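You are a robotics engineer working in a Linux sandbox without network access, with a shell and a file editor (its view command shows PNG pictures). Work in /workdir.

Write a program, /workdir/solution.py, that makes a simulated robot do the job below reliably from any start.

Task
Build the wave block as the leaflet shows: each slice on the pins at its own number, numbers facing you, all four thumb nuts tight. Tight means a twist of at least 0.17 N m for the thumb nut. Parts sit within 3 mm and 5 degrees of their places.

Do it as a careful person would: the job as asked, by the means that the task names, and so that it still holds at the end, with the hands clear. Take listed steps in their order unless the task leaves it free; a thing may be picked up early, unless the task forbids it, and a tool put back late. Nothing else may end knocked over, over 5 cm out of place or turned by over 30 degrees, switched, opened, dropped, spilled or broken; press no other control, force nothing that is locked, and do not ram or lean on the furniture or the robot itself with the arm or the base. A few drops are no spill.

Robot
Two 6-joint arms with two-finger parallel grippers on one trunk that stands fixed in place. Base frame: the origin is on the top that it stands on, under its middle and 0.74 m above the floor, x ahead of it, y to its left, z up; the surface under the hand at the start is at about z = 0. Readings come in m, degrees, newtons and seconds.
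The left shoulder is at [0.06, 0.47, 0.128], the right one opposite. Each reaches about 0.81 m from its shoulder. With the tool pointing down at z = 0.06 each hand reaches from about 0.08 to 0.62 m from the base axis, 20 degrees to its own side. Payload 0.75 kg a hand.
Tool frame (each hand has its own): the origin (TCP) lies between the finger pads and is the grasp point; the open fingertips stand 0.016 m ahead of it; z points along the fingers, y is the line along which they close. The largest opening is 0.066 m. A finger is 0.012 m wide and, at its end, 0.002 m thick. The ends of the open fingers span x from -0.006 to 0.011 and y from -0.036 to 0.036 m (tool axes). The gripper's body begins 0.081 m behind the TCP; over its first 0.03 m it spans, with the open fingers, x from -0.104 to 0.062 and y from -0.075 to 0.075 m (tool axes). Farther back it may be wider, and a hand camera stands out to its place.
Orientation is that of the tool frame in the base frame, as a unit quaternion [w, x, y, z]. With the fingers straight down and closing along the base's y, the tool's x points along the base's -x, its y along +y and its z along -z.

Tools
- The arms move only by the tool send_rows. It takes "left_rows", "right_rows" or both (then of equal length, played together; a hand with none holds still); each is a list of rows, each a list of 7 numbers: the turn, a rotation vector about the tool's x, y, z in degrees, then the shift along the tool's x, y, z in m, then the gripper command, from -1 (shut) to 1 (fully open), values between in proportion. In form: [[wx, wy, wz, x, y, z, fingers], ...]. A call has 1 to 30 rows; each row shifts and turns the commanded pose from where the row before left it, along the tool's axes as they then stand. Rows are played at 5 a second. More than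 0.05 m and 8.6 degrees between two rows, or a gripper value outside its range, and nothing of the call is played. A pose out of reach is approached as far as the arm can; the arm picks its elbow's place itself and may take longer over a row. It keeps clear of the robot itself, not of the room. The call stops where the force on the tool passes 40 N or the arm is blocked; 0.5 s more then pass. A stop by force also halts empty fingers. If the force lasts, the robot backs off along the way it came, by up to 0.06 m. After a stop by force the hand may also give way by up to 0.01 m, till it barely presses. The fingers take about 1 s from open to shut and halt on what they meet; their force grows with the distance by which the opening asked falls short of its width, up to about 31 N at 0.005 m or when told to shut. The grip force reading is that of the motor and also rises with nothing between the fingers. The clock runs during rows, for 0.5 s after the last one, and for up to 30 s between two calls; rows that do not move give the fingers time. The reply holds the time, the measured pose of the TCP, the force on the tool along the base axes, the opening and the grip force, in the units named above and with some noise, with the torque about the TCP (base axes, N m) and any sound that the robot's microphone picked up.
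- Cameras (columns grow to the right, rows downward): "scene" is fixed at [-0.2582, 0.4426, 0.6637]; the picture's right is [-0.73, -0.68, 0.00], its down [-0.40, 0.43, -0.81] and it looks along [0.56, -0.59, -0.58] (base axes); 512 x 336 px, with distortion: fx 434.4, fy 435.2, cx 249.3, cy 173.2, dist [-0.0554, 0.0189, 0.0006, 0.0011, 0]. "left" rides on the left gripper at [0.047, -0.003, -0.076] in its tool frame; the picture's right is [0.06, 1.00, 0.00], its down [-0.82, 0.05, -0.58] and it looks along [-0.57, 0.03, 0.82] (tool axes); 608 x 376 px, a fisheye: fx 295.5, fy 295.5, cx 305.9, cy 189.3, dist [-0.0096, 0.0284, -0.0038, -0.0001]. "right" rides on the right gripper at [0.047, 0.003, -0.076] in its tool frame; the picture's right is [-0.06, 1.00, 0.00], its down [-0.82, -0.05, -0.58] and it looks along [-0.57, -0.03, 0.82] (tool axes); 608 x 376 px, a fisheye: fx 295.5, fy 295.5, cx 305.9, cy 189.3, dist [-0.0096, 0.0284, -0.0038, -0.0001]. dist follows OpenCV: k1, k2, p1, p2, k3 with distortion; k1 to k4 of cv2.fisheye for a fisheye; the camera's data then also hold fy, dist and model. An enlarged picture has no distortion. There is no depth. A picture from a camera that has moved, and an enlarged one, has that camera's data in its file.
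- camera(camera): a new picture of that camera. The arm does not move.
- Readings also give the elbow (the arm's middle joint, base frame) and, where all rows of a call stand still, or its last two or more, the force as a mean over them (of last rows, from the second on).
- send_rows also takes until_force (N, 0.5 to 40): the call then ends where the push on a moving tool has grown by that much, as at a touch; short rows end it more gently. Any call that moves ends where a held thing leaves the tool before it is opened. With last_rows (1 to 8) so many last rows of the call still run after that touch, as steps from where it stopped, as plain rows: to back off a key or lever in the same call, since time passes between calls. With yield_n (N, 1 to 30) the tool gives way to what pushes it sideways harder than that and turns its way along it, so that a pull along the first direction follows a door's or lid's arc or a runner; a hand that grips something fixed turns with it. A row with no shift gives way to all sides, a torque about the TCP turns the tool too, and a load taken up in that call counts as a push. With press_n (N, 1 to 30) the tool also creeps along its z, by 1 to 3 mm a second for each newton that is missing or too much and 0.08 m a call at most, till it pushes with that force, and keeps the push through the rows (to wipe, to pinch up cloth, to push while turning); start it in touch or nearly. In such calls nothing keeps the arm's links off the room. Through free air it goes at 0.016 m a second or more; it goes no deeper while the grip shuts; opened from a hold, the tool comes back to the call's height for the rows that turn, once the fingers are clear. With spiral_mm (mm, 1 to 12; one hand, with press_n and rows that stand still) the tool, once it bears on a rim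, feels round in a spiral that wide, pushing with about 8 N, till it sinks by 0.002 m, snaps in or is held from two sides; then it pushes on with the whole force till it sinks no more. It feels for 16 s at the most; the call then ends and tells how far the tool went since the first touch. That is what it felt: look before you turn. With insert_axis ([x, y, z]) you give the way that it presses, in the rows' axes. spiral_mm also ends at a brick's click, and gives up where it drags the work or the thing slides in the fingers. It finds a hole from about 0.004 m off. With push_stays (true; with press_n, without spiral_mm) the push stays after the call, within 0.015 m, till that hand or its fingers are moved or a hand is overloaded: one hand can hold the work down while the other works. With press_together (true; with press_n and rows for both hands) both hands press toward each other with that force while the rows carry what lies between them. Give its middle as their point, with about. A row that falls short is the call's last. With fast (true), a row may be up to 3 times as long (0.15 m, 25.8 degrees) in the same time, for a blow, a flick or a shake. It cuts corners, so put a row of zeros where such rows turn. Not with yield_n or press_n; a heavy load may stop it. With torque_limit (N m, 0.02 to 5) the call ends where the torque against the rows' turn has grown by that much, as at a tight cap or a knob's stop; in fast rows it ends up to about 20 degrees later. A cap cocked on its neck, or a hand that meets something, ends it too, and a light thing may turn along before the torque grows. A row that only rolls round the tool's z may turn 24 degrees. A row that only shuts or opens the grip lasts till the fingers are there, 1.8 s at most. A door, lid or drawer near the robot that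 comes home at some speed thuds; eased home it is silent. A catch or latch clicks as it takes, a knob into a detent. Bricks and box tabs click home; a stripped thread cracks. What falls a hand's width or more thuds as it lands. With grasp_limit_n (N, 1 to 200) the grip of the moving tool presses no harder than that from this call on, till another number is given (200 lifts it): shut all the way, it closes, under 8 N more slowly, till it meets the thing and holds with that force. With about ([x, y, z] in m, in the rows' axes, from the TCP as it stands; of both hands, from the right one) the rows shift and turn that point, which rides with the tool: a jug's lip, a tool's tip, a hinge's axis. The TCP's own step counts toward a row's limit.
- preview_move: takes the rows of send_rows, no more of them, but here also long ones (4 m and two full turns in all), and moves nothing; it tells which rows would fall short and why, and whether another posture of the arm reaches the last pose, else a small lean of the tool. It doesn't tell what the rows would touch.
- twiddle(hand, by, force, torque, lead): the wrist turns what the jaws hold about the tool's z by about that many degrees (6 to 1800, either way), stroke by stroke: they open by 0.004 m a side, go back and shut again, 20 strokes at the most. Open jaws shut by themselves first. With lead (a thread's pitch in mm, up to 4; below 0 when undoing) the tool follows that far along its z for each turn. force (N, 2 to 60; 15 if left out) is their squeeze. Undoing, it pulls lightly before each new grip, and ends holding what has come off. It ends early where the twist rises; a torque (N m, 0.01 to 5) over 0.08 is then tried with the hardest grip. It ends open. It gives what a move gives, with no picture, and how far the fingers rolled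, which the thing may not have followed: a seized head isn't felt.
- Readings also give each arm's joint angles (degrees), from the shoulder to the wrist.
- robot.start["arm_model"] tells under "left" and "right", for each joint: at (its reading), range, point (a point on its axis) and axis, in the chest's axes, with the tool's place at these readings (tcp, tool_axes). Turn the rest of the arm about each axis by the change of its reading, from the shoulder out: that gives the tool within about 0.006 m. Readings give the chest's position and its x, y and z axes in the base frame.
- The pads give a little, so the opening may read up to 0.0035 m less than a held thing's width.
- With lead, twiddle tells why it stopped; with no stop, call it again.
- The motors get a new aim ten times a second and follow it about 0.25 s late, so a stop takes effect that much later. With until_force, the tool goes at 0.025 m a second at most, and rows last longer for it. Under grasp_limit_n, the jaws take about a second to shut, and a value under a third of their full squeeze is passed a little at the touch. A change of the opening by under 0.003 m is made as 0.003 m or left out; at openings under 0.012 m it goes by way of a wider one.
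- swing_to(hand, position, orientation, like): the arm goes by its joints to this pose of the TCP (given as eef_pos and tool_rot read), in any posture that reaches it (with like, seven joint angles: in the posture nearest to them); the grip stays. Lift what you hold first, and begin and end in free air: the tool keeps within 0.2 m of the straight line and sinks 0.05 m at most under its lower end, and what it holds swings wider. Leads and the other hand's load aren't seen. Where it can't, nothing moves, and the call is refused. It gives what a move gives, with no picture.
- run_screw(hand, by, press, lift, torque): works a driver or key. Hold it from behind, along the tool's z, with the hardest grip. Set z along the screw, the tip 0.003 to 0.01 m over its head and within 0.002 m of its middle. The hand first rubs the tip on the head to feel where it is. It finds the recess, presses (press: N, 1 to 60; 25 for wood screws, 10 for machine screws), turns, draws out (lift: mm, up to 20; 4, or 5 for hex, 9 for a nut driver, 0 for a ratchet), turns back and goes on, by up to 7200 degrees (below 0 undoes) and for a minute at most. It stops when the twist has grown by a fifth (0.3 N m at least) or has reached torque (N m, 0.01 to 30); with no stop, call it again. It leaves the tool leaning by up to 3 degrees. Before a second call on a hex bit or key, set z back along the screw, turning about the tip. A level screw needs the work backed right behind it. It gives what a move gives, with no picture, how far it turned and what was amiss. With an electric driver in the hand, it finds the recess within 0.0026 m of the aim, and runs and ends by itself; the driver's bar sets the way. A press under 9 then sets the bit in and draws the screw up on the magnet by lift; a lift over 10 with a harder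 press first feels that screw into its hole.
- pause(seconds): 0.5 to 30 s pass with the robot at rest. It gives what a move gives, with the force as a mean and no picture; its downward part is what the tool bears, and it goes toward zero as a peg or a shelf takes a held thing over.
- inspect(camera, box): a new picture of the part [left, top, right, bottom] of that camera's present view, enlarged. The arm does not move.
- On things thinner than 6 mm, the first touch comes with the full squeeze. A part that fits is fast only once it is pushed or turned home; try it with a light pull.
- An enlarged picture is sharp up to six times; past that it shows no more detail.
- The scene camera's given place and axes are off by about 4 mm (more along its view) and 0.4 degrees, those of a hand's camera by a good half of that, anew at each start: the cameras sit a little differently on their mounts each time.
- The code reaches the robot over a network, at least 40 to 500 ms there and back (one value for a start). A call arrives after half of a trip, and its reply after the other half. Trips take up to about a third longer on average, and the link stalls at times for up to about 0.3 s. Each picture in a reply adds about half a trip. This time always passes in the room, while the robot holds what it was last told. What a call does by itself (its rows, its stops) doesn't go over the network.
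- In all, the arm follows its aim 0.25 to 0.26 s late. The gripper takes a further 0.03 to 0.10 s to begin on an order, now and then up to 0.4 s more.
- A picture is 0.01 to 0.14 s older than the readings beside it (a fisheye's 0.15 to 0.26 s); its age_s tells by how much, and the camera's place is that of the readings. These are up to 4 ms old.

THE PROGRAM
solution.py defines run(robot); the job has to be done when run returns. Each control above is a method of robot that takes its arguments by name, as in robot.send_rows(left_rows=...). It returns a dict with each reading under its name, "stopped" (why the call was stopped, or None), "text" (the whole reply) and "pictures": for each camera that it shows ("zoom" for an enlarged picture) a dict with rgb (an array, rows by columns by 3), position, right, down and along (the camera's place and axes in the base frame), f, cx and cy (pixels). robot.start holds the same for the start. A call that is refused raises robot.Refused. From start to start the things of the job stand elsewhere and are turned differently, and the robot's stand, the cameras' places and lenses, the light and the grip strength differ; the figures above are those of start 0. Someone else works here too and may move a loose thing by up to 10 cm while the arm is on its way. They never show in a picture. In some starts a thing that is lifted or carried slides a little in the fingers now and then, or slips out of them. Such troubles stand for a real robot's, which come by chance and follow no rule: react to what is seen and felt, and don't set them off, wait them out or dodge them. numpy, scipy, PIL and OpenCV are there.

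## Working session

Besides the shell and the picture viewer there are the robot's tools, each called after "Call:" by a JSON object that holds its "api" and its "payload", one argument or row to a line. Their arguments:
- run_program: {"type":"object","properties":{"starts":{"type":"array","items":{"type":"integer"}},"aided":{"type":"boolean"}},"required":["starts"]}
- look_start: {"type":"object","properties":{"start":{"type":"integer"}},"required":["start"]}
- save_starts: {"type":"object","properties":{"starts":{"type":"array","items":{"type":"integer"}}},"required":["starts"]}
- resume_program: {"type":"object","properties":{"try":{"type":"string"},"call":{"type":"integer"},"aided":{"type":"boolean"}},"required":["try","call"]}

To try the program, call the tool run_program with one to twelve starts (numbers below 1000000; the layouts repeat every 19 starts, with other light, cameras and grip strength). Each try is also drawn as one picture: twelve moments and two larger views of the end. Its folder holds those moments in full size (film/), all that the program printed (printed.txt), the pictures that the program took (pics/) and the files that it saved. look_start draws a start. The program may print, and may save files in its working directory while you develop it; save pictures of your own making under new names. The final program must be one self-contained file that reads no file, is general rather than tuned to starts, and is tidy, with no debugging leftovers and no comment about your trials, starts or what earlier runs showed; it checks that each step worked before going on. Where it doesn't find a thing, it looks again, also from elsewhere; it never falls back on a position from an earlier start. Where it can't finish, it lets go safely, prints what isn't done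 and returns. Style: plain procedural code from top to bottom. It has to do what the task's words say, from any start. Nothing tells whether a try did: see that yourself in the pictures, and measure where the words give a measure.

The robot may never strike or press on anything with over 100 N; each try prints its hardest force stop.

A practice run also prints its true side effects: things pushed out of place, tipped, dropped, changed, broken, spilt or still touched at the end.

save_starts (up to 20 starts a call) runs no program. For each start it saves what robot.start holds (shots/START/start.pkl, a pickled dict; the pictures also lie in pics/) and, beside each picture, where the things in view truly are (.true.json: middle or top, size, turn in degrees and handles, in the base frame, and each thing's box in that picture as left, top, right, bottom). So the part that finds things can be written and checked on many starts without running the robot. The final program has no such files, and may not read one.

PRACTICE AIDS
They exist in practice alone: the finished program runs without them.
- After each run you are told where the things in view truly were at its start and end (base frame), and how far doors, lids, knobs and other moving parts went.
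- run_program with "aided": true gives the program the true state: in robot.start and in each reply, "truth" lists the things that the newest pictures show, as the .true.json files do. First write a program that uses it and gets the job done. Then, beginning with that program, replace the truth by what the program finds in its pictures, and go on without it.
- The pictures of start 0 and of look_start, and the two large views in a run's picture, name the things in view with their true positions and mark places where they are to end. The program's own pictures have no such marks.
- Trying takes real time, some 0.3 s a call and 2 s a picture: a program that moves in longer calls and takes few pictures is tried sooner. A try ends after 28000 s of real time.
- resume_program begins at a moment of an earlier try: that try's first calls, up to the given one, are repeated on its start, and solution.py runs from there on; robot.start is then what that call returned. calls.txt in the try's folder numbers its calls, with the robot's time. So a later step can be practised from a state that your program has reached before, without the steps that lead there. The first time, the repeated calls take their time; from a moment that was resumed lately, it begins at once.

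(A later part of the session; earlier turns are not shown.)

```bash
cd /workdir; cat src/70_plan.py
```

```text
# ---------------------------------------------------------------- choosing grasps

def new_grasp(point, yaw, lean, width, cost, seats):
    """The pads meet the part at this point of its frame; seats tells if it can be put in place like that."""
    axes = pointing(yaw, lean)
    return {"pose": frame(np.array(point) - axes @ PAD, axes), "width": width, "lean": lean, "cost": cost, "seats": seats}


def low_grip(lean):
    """The height at which the pads take a spacer or a bar, so that the fingertips stay off what it lies on."""
    return 0.0105 + 0.00005 * abs(lean)


def grasps_of(part):
    grasps, leans = [], (0, -12, 12, -25, 25, -40, 40, -52, 52)
    if part["kind"] == "slice":
        low = WAVE[part["number"] - 1:part["number"] + 1].min()
        for lean in leans:
            for height in (0.032, 0.044):
                cost = abs(lean + 12) / 25 + (height - 0.032) * 30
                grasps += [new_grasp((0, 0, height), yaw, lean, 2 * SLICE_HALF_BODY, cost, yaw == 180 and -25 <= lean <= 0)
                           for yaw in (0, 180)]
            grasps += [new_grasp((0, 0, low - 0.016), yaw, lean, 2 * SLICE_HALF_THICKNESS, 1 + abs(lean) / 25, False)
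                       for yaw in (90, 270)]
    elif part["kind"] == "spacer":
        grasps = [new_grasp((0, side * y, low_grip(lean)), 180 - side * 90, lean, 2 * SPACER_HALF_WIDTH,
                            abs(lean) / 25 + abs(y - 0.01) * 30, True)
                  for side in (-1, 1) for lean in (*leans, -32, 32) for y in (0, -0.03, 0.024, 0.033)]
    elif part["kind"] == "bar":
        grasps = [new_grasp((0, y, low_grip(lean)), yaw, lean, 2 * BAR_HALF_WIDTH, abs(lean) / 25 + abs(y) * 60, False)
                  for yaw in (90, 270) for lean in leans for y in (0, -0.02, 0.02)]
    else:
        for yaw in range(0, 360, 30):
            grasps.append(new_grasp(pointing(yaw) @ PAD * [1, 1, 0] + [0, 0, 0.012], yaw, 0, 2 * NUT_RADIUS, 0.0, True))
            grasps += [new_grasp((0, 0, 0.012), yaw, lean, 2 * NUT_RADIUS, abs(lean) / 25, False) for lean in leans[3:7]]
    return grasps


def opening_for(grasp, slack):
    return min(grasp["width"] + 2 * slack, FULL_GAP)


def strain_of(arm, tool):
    """What it costs to work at this pose: near the joints' limits, stretched out, or where it has failed before."""
    joints, above = joints_for(arm, tool, 3.0), joints_for(arm, raised(tool, 0.045))
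    if joints is None or above is None or above[2] < 22 or tool[2, 2] > -0.5:
        return np.inf
    spare = np.minimum(joints - JOINT_LOW, JOINT_HIGH - joints).min()
    failures = sum(np.abs(joints - failed).max() < 6 for failed in arm["failures"])
    return max(0.0, 1 - spare / 20) + max(0.0, 52 - joints[2]) / 4 + abs(joints[5]) / 300 + abs(joints[3]) / 90 + 3 * failures


def rate_grasps(job, arm, part, pose, grasps, slack, bodies, least=0.0025):
    """The cost of each grasp on the part at this pose, with the fingers open by slack; inf where it won't do."""
    tools, own = [pose @ grasp["pose"] for grasp in grasps], [(part["shape"]["solids"], pose)]
    costs = np.array([grasp["cost"] + strain_of(arm, tool) for grasp, tool in zip(grasps, tools)])
    for gap in {opening_for(grasp, slack) for grasp in grasps}:
        chosen = [index for index in np.nonzero(costs < np.inf)[0] if opening_for(grasps[index], slack) == gap]
        if chosen:
            poses, skin = [tools[index] for index in chosen], hand_skin(job, gap)
            room, low = clearances(job, poses, skin, bodies)
            fits = (room > least) & (low > 0.0015) & (distances(carried(poses, skin), own).min(1) > 0.6 * slack)
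            fits &= distances(carried(poses, job["palm skin"]), job["room"][:1], 0.03).min(1) > TRAVEL_ROOM + 0.008
            costs[chosen] += np.where(fits, 5 * np.clip(1 - room / 0.012, 0, 1) ** 2, np.inf)
    return costs


def free_spots(job, part, bodies):
    """Upright poses on the bare table for setting the part down, with a cost for each place."""
    grid = level_grid(0.12, 0.5, -0.46, 0.3, 0, 0.02).reshape(-1, 3)
    yaws = {"nut": [0], "bar": [0, -20, 20], "spacer": range(0, 180, 15), "slice": range(0, 360, 30)}[part["kind"]]
    reach = np.max([np.linalg.norm((grid - arm["shoulder"])[:, :2], axis=1) for arm in job["arms"].values()], axis=0)
    outline = part["shape"]["skin"][part["shape"]["skin"][:, 2] < 0.008]
    grid_room = distances(grid + [0, 0, 0.005], bodies + job["room"], 0.06)
    spots = []
    for yaw in yaws:
        poses = [upright(x, y, 0, yaw) for x, y, _ in grid[grid_room > 0.02]]
        room = clearances(job, poses, outline + [0, 0, 0.002], bodies)[0]
        costs = np.maximum(reach - 0.5, 0)[grid_room > 0.02] * 12 + (0.06 - grid_room[grid_room > 0.02]) * 40
        spots += [(cost, pose) for cost, pose, free in zip(costs, poses, room) if free > 0.012]
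    return sorted(spots, key=lambda spot: spot[0])


def poses_between(start, end, pace):
    shift, angle = apart(start, end)
    count = int(max(shift / pace, angle / 3.0)) + 1
    return [blend(start, end, (index + 1) / count) for index in range(count)]


def over_seat(job, part, goal):
    """The pose from which a part is lowered onto its goal: over its pins or studs, and a little off the slices."""
    aside = {"slice": (0.003, 0, 0), "bar": (0, math.copysign(0.006, carry(inverse(job["plate"]), goal[:3, 3])[1]), 0)}
    return frame(job["plate"][:3, :3] @ aside.get(part["kind"], (0, 0, 0))) @ raised(goal, ENTRY[part["kind"]] + 0.013)


def bar_way(job, part, start, end, bodies):
    """A bar's poses up, across and down to the end, high enough to clear everything; or None."""
    stations = [levelled(start)] + poses_between(levelled(start), levelled(end), 0.02)
    heights, needs = np.arange(0.035, 0.2, 0.015), []
    for index, station in enumerate(stations):
        room = clearances(job, [raised(station, height) for height in heights], part["shape"]["skin"], bodies)[0]
        if room[-1] < TRAVEL_ROOM:
            return None
        gone = min(index, len(stations) - 1 - index) * 0.02
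        needs.append(max([min(0.035 + gone, TRAVEL_HEIGHT), *(heights[room < TRAVEL_ROOM] + 0.015)]))
    needs = np.array([start[2, 3]] + needs + [end[2, 3]])
    needs = np.max([needs[:-2], needs[1:-1], needs[2:]], axis=0)
    needs = np.minimum(np.maximum.accumulate(needs), np.maximum.accumulate(needs[::-1])[::-1])
    corners = [start] + [raised(station, need) for station, need in zip(stations, needs)]
    way = [pose for first, second in zip(corners, corners[1:]) for pose in poses_between(first, second, 0.021)]
    return way + way[-1:] + poses_between(way[-1], end, 0.012)


def left_end_first(pose):
    return pose if pose[1, 1] > 0 else pose @ upright(0, 0, 0, 180)


def rate_pair(job, part, pose, goal, slack, bodies):
    """The cost of taking a bar from this pose to its goal by both ends, and each hand's grasp for it."""
    pose, total, chosen, way = left_end_first(pose), 0.0, {}, None
    for hand, side in zip(HANDS, (1, -1)):
        arm = job["arms"][hand]
        grasps = [new_grasp((0, side * (STUD_X + 0.002), low_grip(lean)), 180 + side * 90, lean, 2 * BAR_HALF_WIDTH,
                            abs(lean + 5) / 25, True) for lean in (12, 0, -12, -25, -40)]
        costs = rate_grasps(job, arm, part, pose, grasps, slack, bodies)
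        if costs.min() < np.inf:
            costs += rate_grasps(job, arm, part, goal, grasps, SEAT_SLACK, bodies)
            way = way or bar_way(job, part, pose, over_seat(job, part, goal), bodies)
        for index in np.nonzero(costs < np.inf)[0]:
            tools = [step @ grasps[index]["pose"] for step in way or ()]
            path = [joints_for(arm, tool, 2.0) for tool in tools]
            if (not way or any(joints is None or joints[2] < 27 for joints in path)
                    or clearances(job, tools, hand_skin(job, 2 * BAR_HALF_WIDTH), bodies)[0].min() < 0.003):
                costs[index] = np.inf
        total, chosen[hand] = total + costs.min(), grasps[costs.argmin()]
        if total == np.inf:
            break
    return total, chosen


def plan_strokes(job, arm, seat, bodies):
    """The longest stroke that the open fingers have room for round a nut's seat: its cost, first pose and angle."""
    bearing = math.degrees(math.atan2(*(seat[:2, 3] - arm["shoulder"][:2])[::-1]))
    tools = [frame(seat[:3, 3] + [0, 0, NUT_TOOL_HEIGHT], pointing(bearing - angle)) for angle in range(-150, 151, 5)]
    room = clearances(job, tools, hand_skin(job, NUT_GAP), bodies)[0]
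    sideways = clearances(job, [raised(tool, 0.005) for tool in tools], hand_skin(job, NUT_GAP), bodies)[0]
    for least in (0.003, 0.001):
        for stroke in STROKES:
            count = stroke // 5 + 3
            starts = [first for first in range(len(tools) - count) if room[first:first + count].min() > least]
            if starts:
                first = max(starts, key=lambda first: sideways[first:first + count].min() - 1e-5 * abs(first + count / 2 - 30))
                return strain_of(arm, tools[first + count // 2]) + 45 / stroke, tools[first], stroke
    return np.inf, None, 0


def rate_seats(job, arm, part, goal, grasps, bodies):
    """The cost of each grasp for putting the part in its place with one hand."""
    costs, seating = np.full(len(grasps), np.inf), [index for index, grasp in enumerate(grasps) if grasp["seats"]]
    if part["kind"] == "nut":
        costs[seating] = plan_strokes(job, arm, goal, bodies)[0]
    elif seating:
        costs[seating] = rate_grasps(job, arm, part, goal, [grasps[index] for index in seating], SEAT_SLACK, bodies)
    return costs


def plan_move(job, part, goals, slack, direct=True):
    """How to get the part to one of its goals: the hands' grasps, and the goal or a spot on the way; or None."""
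    arms, grasps, bodies = job["arms"], grasps_of(part), bodies_of(resting(job), part)
    picks, seats, plans = {}, {}, [(np.inf, {})]
    for hand, arm in arms.items():
        picks[hand] = rate_grasps(job, arm, part, part["pose"], grasps, slack, bodies)
        costs = np.array([rate_seats(job, arm, part, goal, grasps, bodies) for goal in goals])
        seats[hand], total = costs.min(0), picks[hand] + costs
        row, index = np.unravel_index(total.argmin(), total.shape)
        plans.append((total[row, index], {"grasps": {hand: grasps[index]}, "goal": goals[row], "way": "seat"}))
    least = min(costs.min() for costs in seats.values())
    if part["kind"] == "bar":
        part["pose"], least = left_end_first(part["pose"]), 2.0
        cost, pair = rate_pair(job, part, part["pose"], goals[0], slack, bodies)
        plans.append((cost, {"grasps": pair, "goal": goals[0], "way": "seat"}))
    plans = plans if direct else plans[:1]
    if min(costs.min() for costs in picks.values()) + min(least, 50.0) + REGRASP_COST < min(plan[0] for plan in plans):
        plans += plans_by_table(job, part, goals[0], grasps, bodies, picks, seats)
    cost, plan = min(plans, key=lambda plan: plan[0])
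    note('plan', name_of(part), part['pose'][:2,3], 'cost', float(cost), *([plan['way'], plan['goal'][:2,3], [(h, g['lean'], round(g['width']*1000)) for h,g in plan['grasps'].items()]] if plan else []))
    return dict(plan, part=part, slack=slack) if cost < np.inf else None


def cheapest_grasp(job, part, spot, grasps, bodies, costs):
    """The best of the grasps that have a finite cost for a hand so far, when used at the spot too."""
    best = np.inf, None
    for hand, own in costs.items():
        chosen = [index for index in np.argsort(own)[:14] if own[index] < np.inf]
        if chosen:
            total = own[chosen] + rate_grasps(job, job["arms"][hand], part, spot, [grasps[index] for index in chosen],
                                              PICK_SLACK, bodies, 0.005)
            if total.min() < best[0]:
                best = total.min(), {hand: grasps[chosen[total.argmin()]]}
    return best


def plans_by_table(job, part, goal, grasps, bodies, picks, seats):
    """Ways that set the part down first: where it can be taken for seating, or at least taken anew."""
    plans, complete = [], 0
    for spot_cost, spot in free_spots(job, part, bodies)[:500]:
        if complete >= 25:
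            break
        if apart(spot, part["pose"])[0] < 0.015 and apart(spot, part["pose"])[1] < 20:
            continue
        if part["kind"] == "bar":
            second = rate_pair(job, part, spot, goal, PICK_SLACK, bodies)[0]
        else:
            second = cheapest_grasp(job, part, spot, grasps, bodies, seats)[0]
        if second == np.inf and len(plans) >= 25:
            continue
        first, chosen = cheapest_grasp(job, part, spot, grasps, bodies, picks)
        if first < np.inf:
            complete += second < np.inf
            plans.append((REGRASP_COST + spot_cost + first + min(second, 50.0),
                          {"grasps": chosen, "goal": spot, "way": "table"}))
    return plans


def plan_slide(job, part, slack):
    """A grasp anywhere on a bar that lies too close to things, and a freer pose to slide it to; or None."""
    bodies, pose = bodies_of(resting(job), part), part["pose"]
    grasps = [new_grasp((0, y, low_grip(lean)), yaw, lean, 2 * BAR_HALF_WIDTH, abs(lean) / 25 + abs(y) * 5, False)
              for yaw in (90, 270) for lean in (0, -12, 12, -25, 25) for y in np.linspace(-0.156, 0.156, 13)]
    picks = {hand: rate_grasps(job, arm, part, pose, grasps, slack, bodies) for hand, arm in job["arms"].items()}
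    outline = part["shape"]["skin"][part["shape"]["skin"][:, 2] > 0.008]
    plans = [(np.inf, None)]
    for across in (-0.03, -0.015, 0.015, 0.03):
        for along in (0.0, -0.04, 0.04):
            way = poses_between(pose, pose @ frame((across, along, 0)), 0.005)
            room = clearances(job, [pose] + way, outline, bodies)[0]
            if room.min() > min(room[0], 0.004) - 0.001 and room[-1] > room[0] + 0.004:
                cost, chosen = cheapest_grasp(job, part, way[-1], grasps, bodies, picks)
                plans.append((cost + 300 * (0.02 - room[-1]) + 10 * abs(along),
                              {"part": part, "grasps": chosen, "goal": way[-1], "way": "slide", "slack": slack}))
    cost, plan = min(plans, key=lambda plan: plan[0])
    note('slide', cost, plan and [(plan['goal']-pose)[:2,3], [(h, g['lean'], g['pose'][1,3]) for h,g in plan['grasps'].items()]])
    return plan if cost < np.inf else None


def seat_of(kind, index):
    """Where a part belongs, in the plate's frame; index counts the places of its kind."""
    if kind == "slice":
        return frame((pin_x(index + 1), 0, PLATE_HEIGHT))
    if kind == "spacer":
        return frame(((-STUD_X, STUD_X)[index], 0, PLATE_HEIGHT))
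    if kind == "bar":
        return upright(0, (-ROW_HALF_SPACING, ROW_HALF_SPACING)[index], PLATE_HEIGHT + FOOT_HEIGHT, 90)
    x, y = ((-1, -1), (1, 1), (-1, 1), (1, -1))[index]
    return frame((x * STUD_X, y * ROW_HALF_SPACING, PLATE_HEIGHT + 2 * FOOT_HEIGHT))


def goals_of(job, kind, index):
    """The poses in the room at which a part sits on its place."""
    return [job["plate"] @ seat_of(kind, index) @ upright(0, 0, 0, yaw) for yaw in ([0, 180] if kind == "spacer" else [0])]


def parts_for(job, kind, index):
    """The loose parts that fit a place, the handiest first."""
    parts = loose_parts(job, kind)
    if kind == "slice" or not parts:
        return [part for part in parts if part["number"] == index + 1]
    seats = [goals_of(job, kind, later)[0][:2, 3] for later in range(index, KIT[kind])][:len(parts)]
    first = linear_sum_assignment([[np.sum((part["pose"][:2, 3] - seat) ** 2) for part in parts] for seat in seats])[1][0]
    return parts[first:] + parts[:first]


def plan_next(job, kind, index):
    """The next move toward filling a place; if the part is hemmed in, a neighbour goes first. None if there is none."""
    parts, goals = parts_for(job, kind, index), goals_of(job, kind, index)
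    for slack in (PICK_SLACK, TIGHT_SLACK):
        for part in parts:
            plan = plan_move(job, part, goals, slack)
            if plan:
                return plan
    for part in parts:
        plan = plan_slide(job, part, TIGHT_SLACK) if kind == "bar" else None
        if plan:
            return plan
        outline = carry(part["pose"], part["shape"]["skin"])
        gaps = [(distances(outline, bodies_of([other]), 0.08).min(), other) for other in loose_parts(job) if other is not part]
        for gap, other in sorted(gaps, key=lambda near: near[0]):
            later = goals_of(job, other["kind"], (other["number"] or KIT[other["kind"]]) - 1)
            plan = plan_move(job, other, later, TIGHT_SLACK, direct=False) if gap < 0.06 else None
            if plan:
                return plan
    return None
```

```bash
cd /workdir; cat src/75_handle.py src/80_nuts.py
```

```text
# ---------------------------------------------------------------- taking and setting down

def lookout(job, arm, tool):
    """A clear pose behind a grasp from which the camera sees what the fingers will meet, or None."""
    skin, bodies = hand_skin(job, FULL_GAP), bodies_of(resting(job))
    for back in (0.03, 0.0, 0.06):
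        for height in np.arange(max(0.04 - back, 0.0), 0.2, 0.01):
            path = way_up(arm, tool, tool[2, 3] - back * tool[2, 2] + height, back)
            if path and clearances(job, [tool_at(arm, path[-1])], skin, bodies)[0][0] > TRAVEL_ROOM + 0.001:
                return tool_at(arm, path[-1])
    return None


def refit(job, view, part):
    """Fit a loose part anew; returns how well the view bears it out, or None if it shows too little of it."""
    blockers = bodies_of(job["parts"] + job["fixtures"], part)
    guess = levelled(part["pose"])
    whole = len(visible_edges(dict(view, clear=np.ones_like(view["clear"])), part["shape"], guess, ())[0])
    fit = fit_pose([view], part["shape"], guess, spread((4, 4, 1), (0.2, 0.2, 3)), blockers, (9, 6, 4, 2.5, 1.5, 1.5))
    note('  refit', name_of(part), (fit['pose'][:3,3]-guess[:3,3])*1000, yaw_of(inverse(guess)@fit['pose']), fit['support'], fit['count'], whole)
    if fit["count"] < max(25, (0.2 if part["kind"] == "bar" else 0.35) * whole):
        return None
    if fit["support"] > SEEN:
        part["pose"] = fit["pose"]
    return fit["support"]


def is_misread(job, view, part):
    """Whether this view shows another number on a slice, or shows it the other way round."""
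    scores = number_scores(job, view, part["pose"], bodies_of(resting(job), part))
    note('  number', part['number'], scores[part['number'] - 1, 0], 'best', int(scores.argmax()) // 2 + 1, int(scores.argmax()) % 2, np.sort(scores.ravel())[-2:])
    return scores.max() > max(0.6, scores[part["number"] - 1, 0] + 0.15)


def observe(job, hand, focus):
    """Look at a part and the loose ones around it; returns whether it is there as it was thought to be."""
    view = look(job, hand)
    clear_clutter(job, [view])
    for part in loose_parts(job):
        if part is not focus and apart(part["pose"], focus["pose"])[0] < 0.12:
            support = refit(job, view, part)
            part["doubtful"] |= support is not None and support < 0.6 * GONE
    support = refit(job, view, focus)
    focus["doubtful"] = support is None or support <= SEEN
    if focus["number"] and not focus["doubtful"] and is_misread(job, view, focus):
        focus["doubtful"] = focus["misread"] = True
    return not focus["doubtful"]


def reach_for(job, part, grasps, slack):
    """Bring the open fingers round a part, looking on the way; returns its pose as each hand sees it, or None."""
    arms, seen = job["arms"], {}
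    for hand, grasp in grasps.items():
        arms[hand]["grip"] = grip_for(opening_for(grasp, slack) + 0.02)
        above = lookout(job, arms[hand], part["pose"] @ grasp["pose"])
        if above is None or travel(job, hand, above) or not observe(job, hand, part):
            return None
        seen[hand] = part["pose"]
    for hand, grasp in grasps.items():
        arms[hand]["grip"], part["pose"] = grip_for(opening_for(grasp, slack)), seen[hand]
        if travel(job, hand, seen[hand] @ grasp["pose"], careful=True):
            return None
        support = refit(job, look(job, hand), part)
        part["doubtful"] = support is not None and support < GONE
        if part["doubtful"] or apart(seen[hand] @ grasp["pose"], part["pose"] @ grasp["pose"])[0] > 0.008:
            return None
        seen[hand] = part["pose"]
    settle(job, {hand: seen[hand] @ grasp["pose"] for hand, grasp in grasps.items()}, 0.0015, 0.7, 3)
    return seen


def is_holding(arm):
    return arm["grasp"]["width"] - 0.006 < arm["gap"] < arm["grasp"]["width"] + 0.002


def pick(job, part, grasps, slack):
    """Take the part with each hand that has a grasp; returns whether all of them hold it."""
    if len(grasps) == 1:
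        make_way_for(job, *grasps)
    seen = reach_for(job, part, grasps, slack)
    if not seen:
        return False
    set_gap(job, grasps, 0.0)
    for hand, grasp in grasps.items():
        slip = step_of(inverse(job["arms"][hand]["pose"]) @ seen[hand] @ grasp["pose"])
        job["arms"][hand].update(held=part, grasp=grasp, hold=pose_of(slip * [1, 0, 1, 0, 1, 0]) @ inverse(grasp["pose"]))
        note('gripped', name_of(part), hand, job['arms'][hand]['gap']*1000, grasp['width']*1000, slip/spread(1,1))
    if not all(is_holding(job["arms"][hand]) for hand in grasps):
        let_go(job, grasps, slack)
        part["doubtful"] = True
    return not part["doubtful"]


def let_go(job, hands, slack):
    for hand in hands:
        job["arms"][hand]["held"] = None
        gap = opening_for(job["arms"][hand]["grasp"], slack)
    set_gap(job, hands, gap)


def held_pose(arm):
    return arm["pose"] @ arm["hold"]


def check_hold(job, hand, view):
    """Fit the held part in a view of its hand, as it may have slid between the pads; returns whether it was seen."""
    arm = job["arms"][hand]
    pads = carry(inverse(arm["hold"]), PAD)
    shape, closing = shape_about(arm["held"]["shape"], pads), np.abs(arm["hold"][1, :3])
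    sigma, blockers = spread(3.0 - 1.5 * closing, 0.7 + 2.3 * closing), bodies_of(resting(job))
    slides = [(0, 0, 0)] + [(x, z, angle) for z in (0, 0.007) for x in (0, -0.005, 0.005) for angle in (0, -7, 7)][1:]
    best = {"support": 0.0}
    for x, z, angle in slides:
        slid = frame(PAD + [x, 0, z], turn("y", angle)) @ frame(-PAD) @ arm["hold"] @ frame(pads)
        fit = fit_pose([view], shape, view["tool"] @ slid, sigma, blockers, (10, 8, 6, 4, 2.5, 1.5, 1.5))
        if fit["support"] > best["support"] + 0.04:
            best = fit
        if best["support"] > 0.6:
            break
    note('  hold', *([step_of(inverse(view['tool'] @ arm['hold'] @ frame(pads)) @ best['pose'])/spread(1,1), best['support'], best['count'], (x, z, angle)] if 'pose' in best else ['unseen']))
    if best["support"] < SEEN:
        return False
    arm["hold"] = inverse(view["tool"]) @ best["pose"] @ frame(-pads)
    arm["held"]["pose"] = held_pose(arm)
    return True


def carry_to(job, hands, goal, careful):
    """Take what one hand or both hold to a pose, over whatever is in the way; returns why not, or None."""
    arms = [job["arms"][hand] for hand in hands]
    if len(arms) == 1:
        return travel(job, arms[0]["hand"], goal @ inverse(arms[0]["hold"]), careful)
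    start = blend(held_pose(arms[0]), held_pose(arms[1]), 0.5)
    way = bar_way(job, arms[0]["held"], start, goal, bodies_of(resting(job)))
    paths = {arm["hand"]: [joints_for(arm, pose @ inverse(start) @ arm["pose"], -3.0) for pose in way or ()] for arm in arms}
    if not way or any(joints is None for path in paths.values() for joints in path):
        return "no clear way"
    return play(job, paths, still=1)


def lead(job, goals, height, pace=0.006, **options):
    """Take what the hands hold straight to this height over its goal as each hand knows it."""
    return glide(job, {hand: raised(goal, height) @ inverse(job["arms"][hand]["hold"]) for hand, goal in goals.items()},
                 pace, **options)


def height_over(arm, goal):
    """How high the held part is over its goal, at the place where this hand grips it."""
    return arm["pose"][2, 3] - (goal @ inverse(arm["hold"]))[2, 3]


def put_down(job, hands, spot):
    """Set what the hands hold on the table; returns whether it got there."""
    part, goals = job["arms"][hands[0]]["held"], dict.fromkeys(hands, spot)
    if carry_to(job, hands, raised(spot, 0.018), False):
        return False
    for hand in hands:
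        check_hold(job, hand, look(job, hand))
    if lead(job, goals, 0.007, still=1) or lead(job, goals, -0.002, 0.004, free=False):
        return False
    note('put', name_of(part), (part['pose'][:3,3]-spot[:3,3])*1000, job['arms'][hands[0]]['force'])
    let_go(job, hands, PICK_SLACK)
    part["pose"] = levelled(part["pose"])
    return True


def slide(job, hands, spot):
    """Slide what the hands hold over the table to a spot; returns whether it got there."""
    part = job["arms"][hands[0]]["held"]
    stop = lead(job, dict.fromkeys(hands, spot), 0.0, 0.005, free=False)
    let_go(job, hands, TIGHT_SLACK)
    part["pose"] = levelled(part["pose"])
    return not stop


# ---------------------------------------------------------------- seating

def work_shape(job):
    """The plate with the slices, spacers and bars that sit on it, as one shape."""
    shape = dict(job["shapes"]["plate"])
    for part in job["parts"]:
        if part["place"] is not None and part["kind"] != "nut":
            own, place = part["shape"], part["place"]
            shape["points"] = np.vstack([shape["points"], carry(place, own["points"][::2])])
            shape["tangents"] = np.vstack([shape["tangents"], own["tangents"][::2] @ place[:3, :3].T])
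            shape["solids"] = shape["solids"] + [solid_of(carry(place, solid["corners"])) for solid in own["solids"]]
    return shape


def local_plate(job, view):
    """The plate's pose as this view shows it, which takes out the arm's errors at this place."""
    blockers = bodies_of([part for part in job["parts"] if part["place"] is None or part["kind"] == "nut"])
    fit = fit_pose([view], work_shape(job), job["plate"], spread((3, 3, 1.5), 0.3), blockers, (8, 6, 4, 2.5, 1.5, 1.5))
    note('  plate', step_of(inverse(job['plate'])@fit['pose'])/spread(1,1), fit['support'], fit['count'])
    return fit["pose"] if fit["support"] > 0.4 else job["plate"]


def meet_pins(job, hands, place):
    """Sight the held part and its place, and lower it till it bears on its pins or has entered them.

    Returns the pose at which it will sit as each hand sees it, or None if the hands were stopped.
    """
    goals, entry = {}, ENTRY[job["arms"][hands[0]]["held"]["kind"]]
    for hand in hands:
        view = look(job, hand)
        check_hold(job, hand, view)
        goals[hand] = local_plate(job, view) @ place
    for height in (0.007, 0.003):
        if lead(job, goals, entry + height, still=1):
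            return None
        note('  off', *[step_of(inverse(goals[h] @ inverse(job['arms'][h]['hold']) @ frame(PAD)) @ job['arms'][h]['pose'] @ frame(PAD))/spread(1,1) for h in hands])
    stop = lead(job, goals, entry - 0.0055, 0.003, free=False)
    note('  enter', *[(1000 * (height_over(job['arms'][h], goals[h]) - entry), *job['arms'][h]['force']) for h in hands])
    return None if stop else goals


def feel_down(job, hand, force, width):
    """Press down and feel round in a spiral this wide (m) till what the hand holds sinks onto its pins."""
    arm = job["arms"][hand]
    reply = job["robot"].send_rows(**{hand + "_rows": [[0.0] * 6 + [arm["grip"]]] * 3}, press_n=force,
                                   spiral_mm=1000 * width, insert_axis=[float(value) for value in -arm["aim"][2, :3]])
    note('  spiral', reply['t'], reply['text'][reply['text'].find('tool went'):][:75].replace('\n',' '))
    take_readings(job, reply)
    lose_aim(arm)


def lower_onto(job, hands, place):
    """Lower the held slice, spacer or bar onto its pins or studs; returns whether it is seen to be down."""
    arms, goals = [job["arms"][hand] for hand in hands], meet_pins(job, hands, place)
    if not goals:
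        return False
    entered = ENTRY[arms[0]["held"]["kind"]] - 0.0025
    for arm in arms:
        if height_over(arm, goals[arm["hand"]]) > entered:
            feel_down(job, arm["hand"], *((8, 0.004) if len(arms) == 1 else (6, 0.003)))
    if not all(height_over(arm, goals[arm["hand"]]) < entered and is_holding(arm) for arm in arms):
        return False
    below = {arm["hand"]: raised(held_pose(arm), -height_over(arm, goals[arm["hand"]])) for arm in arms}
    lead(job, below, -0.003, 0.005, free=False)
    note('  down', *[(1000 * height_over(job['arms'][h], goals[h]), *job['arms'][h]['force']) for h in hands])
    for hand in hands:
        check_hold(job, hand, look(job, hand))
    return all(height_over(arm, goals[arm["hand"]]) < 0.005 and is_holding(arm) for arm in arms)


def lift_off(job, hands, place):
    """Raise the held part straight off its pins for another go; returns whether the hands still have it."""
    arms = [job["arms"][hand] for hand in hands]
    if not all(is_holding(arm) for arm in arms):
        return False
    height = (job["plate"] @ place)[2, 3] + ENTRY[arms[0]["held"]["kind"]] + 0.012
    return not lead(job, {arm["hand"]: raised(held_pose(arm), -held_pose(arm)[2, 3]) for arm in arms}, height, still=1)


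def is_seated(job, view, part):
    """Whether the view shows the part all the way down on its place; None if it shows too little of it."""
    goal = local_plate(job, view) @ part["place"]
    fit = fit_pose([view], part["shape"], goal, spread(2, 2), bodies_of(job["parts"] + job["fixtures"], part))
    note('  seated', name_of(part), step_of(inverse(goal) @ fit['pose'])/spread(1,1), fit['support'], fit['count'])
    shift, angle = apart(goal, fit["pose"])
    return None if fit["count"] < 20 else fit["support"] > 0.4 and shift < 0.0025 and angle < 4


def seat(job, hands, place):
    """Put the held slice, spacer or bar on its place in the plate's frame; returns whether it sits there."""
    part = job["arms"][hands[0]]["held"]
    if carry_to(job, hands, over_seat(job, part, job["plate"] @ place), True):
        return False
    for _ in range(4):
        if lower_onto(job, hands, place):
            break
        if not lift_off(job, hands, place):
            return False
    else:
        return False
    let_go(job, hands, SEAT_SLACK)
    part["pose"], part["place"] = job["plate"] @ place, place
    for hand in hands:
        rise(job, hand, 0.06)
    part["doubtful"] = not all([is_seated(job, look(job, hand), part) for hand in hands])
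    return True


# ---------------------------------------------------------------- the thumb nuts

def start_thread(job, hand, place, stroke, feel):
    """Set the held nut on its stud and give it a first turn; returns its seat's middle if a pull shows that it holds."""
    arm, goals = job["arms"][hand], meet_pins(job, [hand], place)
    if not goals:
        return None
    if feel or height_over(arm, goals[hand]) > ENTRY["nut"] - 0.0005:
        feel_down(job, hand, 6, 0.003)
        lead(job, {hand: held_pose(arm)}, -0.002, 0.003, free=False)
    before = held_pose(arm)
    if roll(job, hand, stroke, 0.0, 12) or not is_holding(arm):
        return None
    after = held_pose(arm)
    lead(job, {hand: after}, 0.006, 0.003, free=False)
    check_hold(job, hand, look(job, hand))
    note('  pulled', (held_pose(arm)[:3,3]-after[:3,3])*1000, (after[:3,3]-before[:3,3])*1000, (after[:3,3]-goals[hand][:3,3])*1000, arm['force'], arm['gap'])
    if held_pose(arm)[2, 3] > after[2, 3] + 0.0025 or not is_holding(arm):
        return None
    return np.append((before + after)[:2, 3] / 2, goals[hand][2, 3])


def wind_back(job, hand, tool):
    """Open the fingers and bring them back to the start of the stroke, centred on the nut."""
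    arm = job["arms"][hand]
    joints = joints_for(arm, tool, -5.0)
    roll(job, hand, joints[5] - arm["joints"][5], NUT_GAP, 24)
    if apart(arm["pose"], tool)[0] > 0.003 or not arm["aim known"]:
        settle(job, {hand: tool}, 0.0015, 1.0, 2)
        play(job, {hand: [joints, joints]})
    elif apart(arm["pose"], tool)[0] > 0.0016:
        play(job, {hand: [joints, joints]})
    note('  back', (arm['pose'][:3,3]-tool[:3,3])*1000, arm['joints'][5]-joints[5])


def try_twist(job, hand):
    """Grip the nut and turn it on in small steps till it is firm or the pads slip; returns the twist that it bore."""
    arm, twists, borne = job["arms"][hand], [0.0, 0.0], 0.0
    for _ in range(13):
        if roll(job, hand, 4, 0.0, 4) or not is_holding(arm):
            break
        twists.append(arm["torque"][2])
        borne = max(borne, min(twists[-3:]), FIRM * (min(twists[-2:]) > FIRM))
        note('   twist', arm['joints'][5], arm['torque'], arm['force'], arm['gap']*1000, arm['pose'][:3,3]*1000)
        if borne >= FIRM or borne > TIGHT and twists[-1] < borne - 0.08:
            break
    return borne


def tighten(job, nut, snug):
    """Turn a nut on its thread, stroke by stroke, till it is tight; returns whether it is."""
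    hand, tool, stroke = nut["turning"]
    arm, misses, nut["tight"] = job["arms"][hand], 0, False
    for _ in range(3600 // stroke):
        wind_back(job, hand, tool)
        if snug:
            twist = try_twist(job, hand)
            nut["tight"], snug = twist > TIGHT, twist > SNUG
        else:
            snug = bool(roll(job, hand, stroke, 0.0, 12, torque_limit=SNUG))
            note('  stroke', arm['joints'][5], arm['gap']*1000, (arm['pose'][:3,3]-tool[:3,3])*1000, arm['torque'][2])
        misses = 0 if is_holding(arm) else misses + 1
        if nut["tight"] or misses == 3:
            break
    wind_back(job, hand, tool @ frame(rotation=turn("z", stroke / 2)))
    rise(job, hand, 0.06)
    nut["doubtful"] = not is_seated(job, look(job, hand), nut)
    return nut["tight"]


def screw_on(job, hand, place):
    """Put the held nut on its stud and tighten it; returns whether it has taken its thread."""
    arm = job["arms"][hand]
    nut = arm["held"]
    _, tool, stroke = plan_strokes(job, arm, job["plate"] @ place, bodies_of(resting(job)))
    if not stroke:
        return False
    place = frame(place[:3, 3], turn("z", yaw_of(inverse(job["plate"]) @ tool @ arm["hold"])))
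    note('nut', hand, 'stroke', stroke, joints_for(arm, tool))
    if carry_to(job, [hand], over_seat(job, nut, job["plate"] @ place), True):
        return False
    for attempt in range(3):
        middle = start_thread(job, hand, place, stroke, attempt > 0)
        if middle is not None:
            break
        if not lift_off(job, [hand], place) or lead(job, {hand: job["plate"] @ place}, ENTRY["nut"] + 0.012, still=1):
            return False
    else:
        return False
    arm["held"] = None
    nut.update(pose=job["plate"] @ place, place=place, turning=(hand, frame(middle + [0, 0, NUT_TOOL_HEIGHT], tool[:3, :3]), stroke))
    checkpoint(job, 'threaded')
    tighten(job, nut, False)
    return True


def go_over(job, nut):
    """Come back to a nut that is on its stud and try it once more, as its neighbours may have eased it."""
    hand, tool, stroke = nut["turning"]
    arm, middle = job["arms"][hand], tool @ frame(rotation=turn("z", stroke / 2))
    make_way_for(job, hand)
    arm["grip"] = grip_for(NUT_GAP + 0.004)
    if travel(job, hand, raised(middle, NUT_HEIGHT + 0.004), careful=True):
        return
    settle(job, {hand: raised(middle, NUT_HEIGHT + 0.004)}, 0.0015, 1.0, 3)
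    if not glide(job, {hand: middle}, 0.006, still=1):
        tighten(job, nut, True)
```

```bash
cd /workdir; cat src/85_recover.py src/89_job.py; cat dev.py
```

```text
# ---------------------------------------------------------------- looking again

def look_around(job, point):
    """Views of a place on the table from several sides, by the nearer hand."""
    arm = min(job["arms"].values(), key=lambda arm: np.linalg.norm(arm["shoulder"][:2] - point[:2]))
    ahead = math.degrees(math.atan2(*(point[:2] - arm["shoulder"][:2])[::-1]))
    arm["grip"], views = 1.0, []
    make_way_for(job, arm["hand"])
    for yaw, leans in ((-80, (5, 15, -10)), (0, (25, 15)), (0, (-15, -25, 0)), (80, (5, 15, -10))):
        for lean in leans:
            goal = viewpoint((*point[:2], 0), ahead + yaw, lean, 0.29)
            if joints_for(arm, goal) is not None and not travel(job, arm["hand"], goal):
                views.append(look(job, arm["hand"]))
                break
    return views


def search_again(job, point):
    """Look at the table around a point: check the parts that were there, and find the ones that are missing."""
    views = look_around(job, point)
    for part in loose_parts(job):
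        if np.linalg.norm(part["pose"][:2, 3] - point[:2]) < 0.15:
            others = [other for other in job["parts"] if other is not part and not other["doubtful"]]
            blockers = bodies_of(others + job["fixtures"])
            pose, support, fits = fit_in_views(views, part["shape"], levelled(part["pose"]), blockers,
                                               spread((3, 3, 0.8), (0.2, 0.2, 3)))
            note('  again', name_of(part), support, len(fits), (pose[:3,3]-part['pose'][:3,3])*1000)
            if support > 0.55 and not part["misread"]:
                part["pose"], part["doubtful"] = pose, False
            elif part["doubtful"] or len(fits) > 1 and support < GONE:
                job["parts"] = [other for other in job["parts"] if other is not part]
    found = search(job, views, (point[0] - 0.3, point[0] + 0.3, point[1] - 0.3, point[1] + 0.3), job["parts"])
    note('search_again', point[:2], len(views), [(name_of(p), p['pose'][:2,3].round(3).tolist(), round(p['support'],2)) for p in found])
    job["parts"] += found
    clear_clutter(job, views)
    checkpoint(job, 'again')


def find_missing(job, kinds):
    """Look closely at unexplained things, and then all over the table, till no part of these kinds is missing."""
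    _, _, sizes, middles = cv2.connectedComponentsWithStats(np.uint8(job["standing"] > 0))
    patches = [middle[::-1] * CLUTTER_CELL + (WORK_AREA[0], WORK_AREA[2])
               for size, middle in zip(sizes[1:, cv2.CC_STAT_AREA], middles[1:]) if size < 600]
    patches = sorted(patches, key=lambda point: np.linalg.norm(point - job["plate"][:2, 3]))[:6]
    note('missing', {k: lacking(job['parts'], k) for k in kinds}, np.array(patches))
    for point in patches + [np.array([x, y]) for x in (0.42, 0.18) for y in (-0.44, -0.22, 0.0, 0.2)]:
        if not any(lacking(job["parts"], kind) for kind in kinds):
            return
        search_again(job, point)


def clear_doubts(job):
    """Look again at each loose part that wasn't where it was thought to be."""
    for part in loose_parts(job):
        if part["doubtful"] and any(part is other for other in job["parts"]):
            search_again(job, part["pose"][:2, 3])


# ---------------------------------------------------------------- the job

def new_job(robot):
    arms = {hand: new_arm(robot.start, hand) for hand in HANDS}
    palm = [box(*limits) for limits in HAND_BOXES]
    job = {"robot": robot, "arms": arms, "shapes": kit_shapes(), "room": room_bodies(arms),
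           "finger skin": skin_of(finger_solids(0.0)[2:], 0.007), "palm skin": skin_of(palm, 0.018),
           "plate": None, "parts": [], "fixtures": [], "views": [], "clutter": np.zeros((2, 2), np.float32)}
    take_readings(job, robot.start)
    for hand, arm in arms.items():
        arm["aim"] = aim_for(arm, arm["joints"])
        mount_camera(arm, robot.start["pictures"][hand])
    return job


def survey(job):
    """Look over the table with both hands, learn the arms' errors from the plate and find the parts."""
    for hand in ("right", "left"):
        make_way_for(job, hand)
        for x, y, yaw, lean in SURVEY[hand]:
            if not travel(job, hand, viewpoint((x, y, 0), yaw, lean, 0.31)):
                job["views"].append(look(job, hand))
                sight_plate(job, job["views"][-1])
    for view in job["views"]:
        place_view(job["arms"][view["hand"]], view)
    for hand in HANDS:
        learn_table_tone(job, hand)
    leaflet = find_leaflet(job, job["views"])
    job["fixtures"] = [new_part(job, "plate", job["plate"])] + ([leaflet] if leaflet else [])
    job["parts"] = search(job, job["views"], WORK_AREA, [])
    map_clutter(job, job["views"])
    note('found', {k: KIT[k]-lacking(job['parts'],k) for k in KIT})
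    checkpoint(job, 'survey')


def give_back(job, plan, origin):
    """After a move has failed, set the part back on the table, or note that it has left the fingers."""
    part, hands = plan["part"], list(plan["grasps"])
    arms = [job["arms"][hand] for hand in hands]
    note('FAILED', name_of(part), [(arm['gap'], arm['pose'][:3,3].round(3).tolist()) for arm in arms])
    checkpoint(job, 'failed')
    for _ in range(3):
        set_gap(job, hands, 0.0)
        if not all(is_holding(arm) for arm in arms):
            break
        if put_down(job, hands, origin):
            return
    note('LOST', name_of(part), part['pose'][:3,3], [look(job, h) and 0 for h in hands], job['robot'].camera(camera='scene') and 0)
    let_go(job, hands, PICK_SLACK)
    part["pose"], part["doubtful"] = levelled(part["pose"]), True


def carry_out(job, plan):
    """Make a planned move; returns whether it worked."""
    part, hands = plan["part"], list(plan["grasps"])
    if not pick(job, part, plan["grasps"], plan["slack"]):
        note('NOT PICKED', name_of(part), part['doubtful'])
        blame(job, plan, part["pose"])
        return False
    origin, place = levelled(part["pose"]), inverse(job["plate"]) @ plan["goal"]
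    if plan["way"] == "slide":
        return slide(job, hands, plan["goal"])
    if plan["way"] == "table":
        done = put_down(job, hands, plan["goal"])
    else:
        done = screw_on(job, hands[0], place) if part["kind"] == "nut" else seat(job, hands, place)
    if not done:
        blame(job, plan, plan["goal"])
        give_back(job, plan, origin)
    return done


def blame(job, plan, pose):
    """Note that the plan's grasps have failed on the part at this pose, so that others are preferred from now on."""
    for hand, grasp in plan["grasps"].items():
        job["arms"][hand]["failures"].append(solve_joints(job["arms"][hand], pose @ grasp["pose"]))


def install(job, kind, index):
    """Fill a place on the plate with a part of its kind; returns whether that was done."""
    for _ in range(12):
        clear_doubts(job)
        if not parts_for(job, kind, index):
            find_missing(job, [kind])
        plan = plan_next(job, kind, index)
        if plan is None:
            return False
        if carry_out(job, plan) and plan["way"] == "seat":
            checkpoint(job, '%s%d' % (kind, index))
            return True
    return False


def build(job):
    """Follow the leaflet; returns the steps that are left undone."""
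    steps = [(kind, index) for kind, count in KIT.items() for index in range(count)]
    survey(job)
    find_missing(job, KIT)
    while steps and install(job, *steps[0]):
        steps.pop(0)
    nuts = [part for part in job["parts"] if part["kind"] == "nut" and part["place"] is not None]
    for nut in nuts:
        go_over(job, nut)
    return ([f"{kind} {index + 1} is not on" for kind, index in steps]
            + ["a nut is not tight" for nut in nuts if not nut["tight"]]
            + [f"{name_of(part)} was not seen seated" for part in job["parts"] if part["place"] is not None and part["doubtful"]])


def run(robot):
    job = new_job(robot)
    undone = build(job)
    for hand, arm in job["arms"].items():
        travel(job, hand, home_of(arm))
    print("Not done: " + "; ".join(undone) + "." if undone else "The wave block is built and its four nuts are tight.")
# exec this: loads src + replay robot
import sys, glob, pickle, json, time, build
from mont import mont
for _f in sorted(glob.glob('/workdir/src/*.py')): exec(compile(open(_f).read(), _f, 'exec'))
if 'run' not in globals(): run = None
ECHO = True
exec(open('/workdir/devlog.py').read())
np.set_printoptions(precision=2, suppress=True, linewidth=200)
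class End(BaseException): pass
class Replay:
    class Refused(Exception): pass
    def __init__(s, d, upto=None):
        L = pickle.load(open(d + '/log.pkl', 'rb')); s.log = L['log'][:upto]; s.start = L['start']; s.i = 0; s.d = d
        files = sorted(glob.glob(d + '/pics/*.png'), key=lambda f: int(f.split('/')[-1].split('_')[0]))
        for c, p in s.start['pictures'].items():
            g = [f for f in files if f.endswith('_%s.png' % c)]
            if g: p['rgb'] = cv2.imread(g[0])[..., ::-1]
        files = [f for f in files if '/000_' not in f]; n = sum(len(e['reply']['pictures']) for e in L['log'] if 'reply' in e); files = files[len(files) - n:]; k = 0
        for e in L['log']:
            if 'reply' in e and e['reply']['pictures']: e['file'] = files[k]; k += 1
    def get(s, i):
        e = s.log[i]; r = dict(e['reply']); r['pictures'] = {c: dict(p, rgb=cv2.imread(e['file'])[..., ::-1]) for c, p in r['pictures'].items()}; return r
    def __getattr__(s, name):
        def f(**k):
            if s.i >= len(s.log): raise End('end of log')
            e = s.log[s.i]
            if e['call'] != name: raise End('diverged at %d: %s vs logged %s' % (s.i, name, e['call']))
            s.i += 1; _LOG.append(0)
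            if 'refused' in e: raise s.Refused(e['refused'])
            return s.get(s.i - 1)
        return f
def bgr(v): return np.ascontiguousarray(v['image'].clip(0, 255).astype(np.uint8)[..., ::-1])
def draw(v, items, scale=1, blockers=(), mask=False):
    im = bgr(v)
    if mask: im[v['clear'] == 0, 2] = np.minimum(im[v['clear'] == 0, 2].astype(int) + 50, 255)
    im = cv2.resize(im, None, fx=scale, fy=scale, interpolation=cv2.INTER_CUBIC)
    for shape, pose in items:
        for u in visible_edges(v, shape, pose, blockers)[1]: cv2.circle(im, tuple(int(round(a * 16)) for a in (u + 0.5) * scale - 0.5), 12, (0, 255, 0), -1, cv2.LINE_AA, 4)
    return im
def truth_of(s):
    """true slice poses by number, spacers, bars for layout s"""
    out={}
    for f in glob.glob(f'/workdir/shots/{s%19}/pics/*.true.json'):
        for t in json.load(open(f))['things']: out[(t['name'],*t['centre'])]=t
    return list(out.values())
def true_slices(s):
    T=[t for t in json.load(open(glob.glob(f'/workdir/shots/{s%19}/pics/*scene*.true.json')[0]))['things'] if t['name']=='contour slice']
    return {i+1:upright(*t['centre'][:2],0,t['yaw']) for i,t in enumerate(T)} if len(T)==12 else None

def state_at(d, pkl, upto):
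    """job from a checkpoint with the readings of call `upto` (1-based) and that call's view"""
    R=Replay(d); job=pickle.load(open(pkl,'rb')); job['robot']=R; job['views']=[]
    for i in range(upto-1,-1,-1):
        if 't' in R.log[i].get('reply',{}) and 'left_eef_pos' in R.log[i]['reply']: take_readings(job,R.log[i]['reply']); break
    e=R.log[upto-1]; h=e['args'].get('camera')
    return job,(mask_fingers(hand_view(job['arms'][h],list(R.get(upto-1)['pictures'].values())[0])) if h else None)
```

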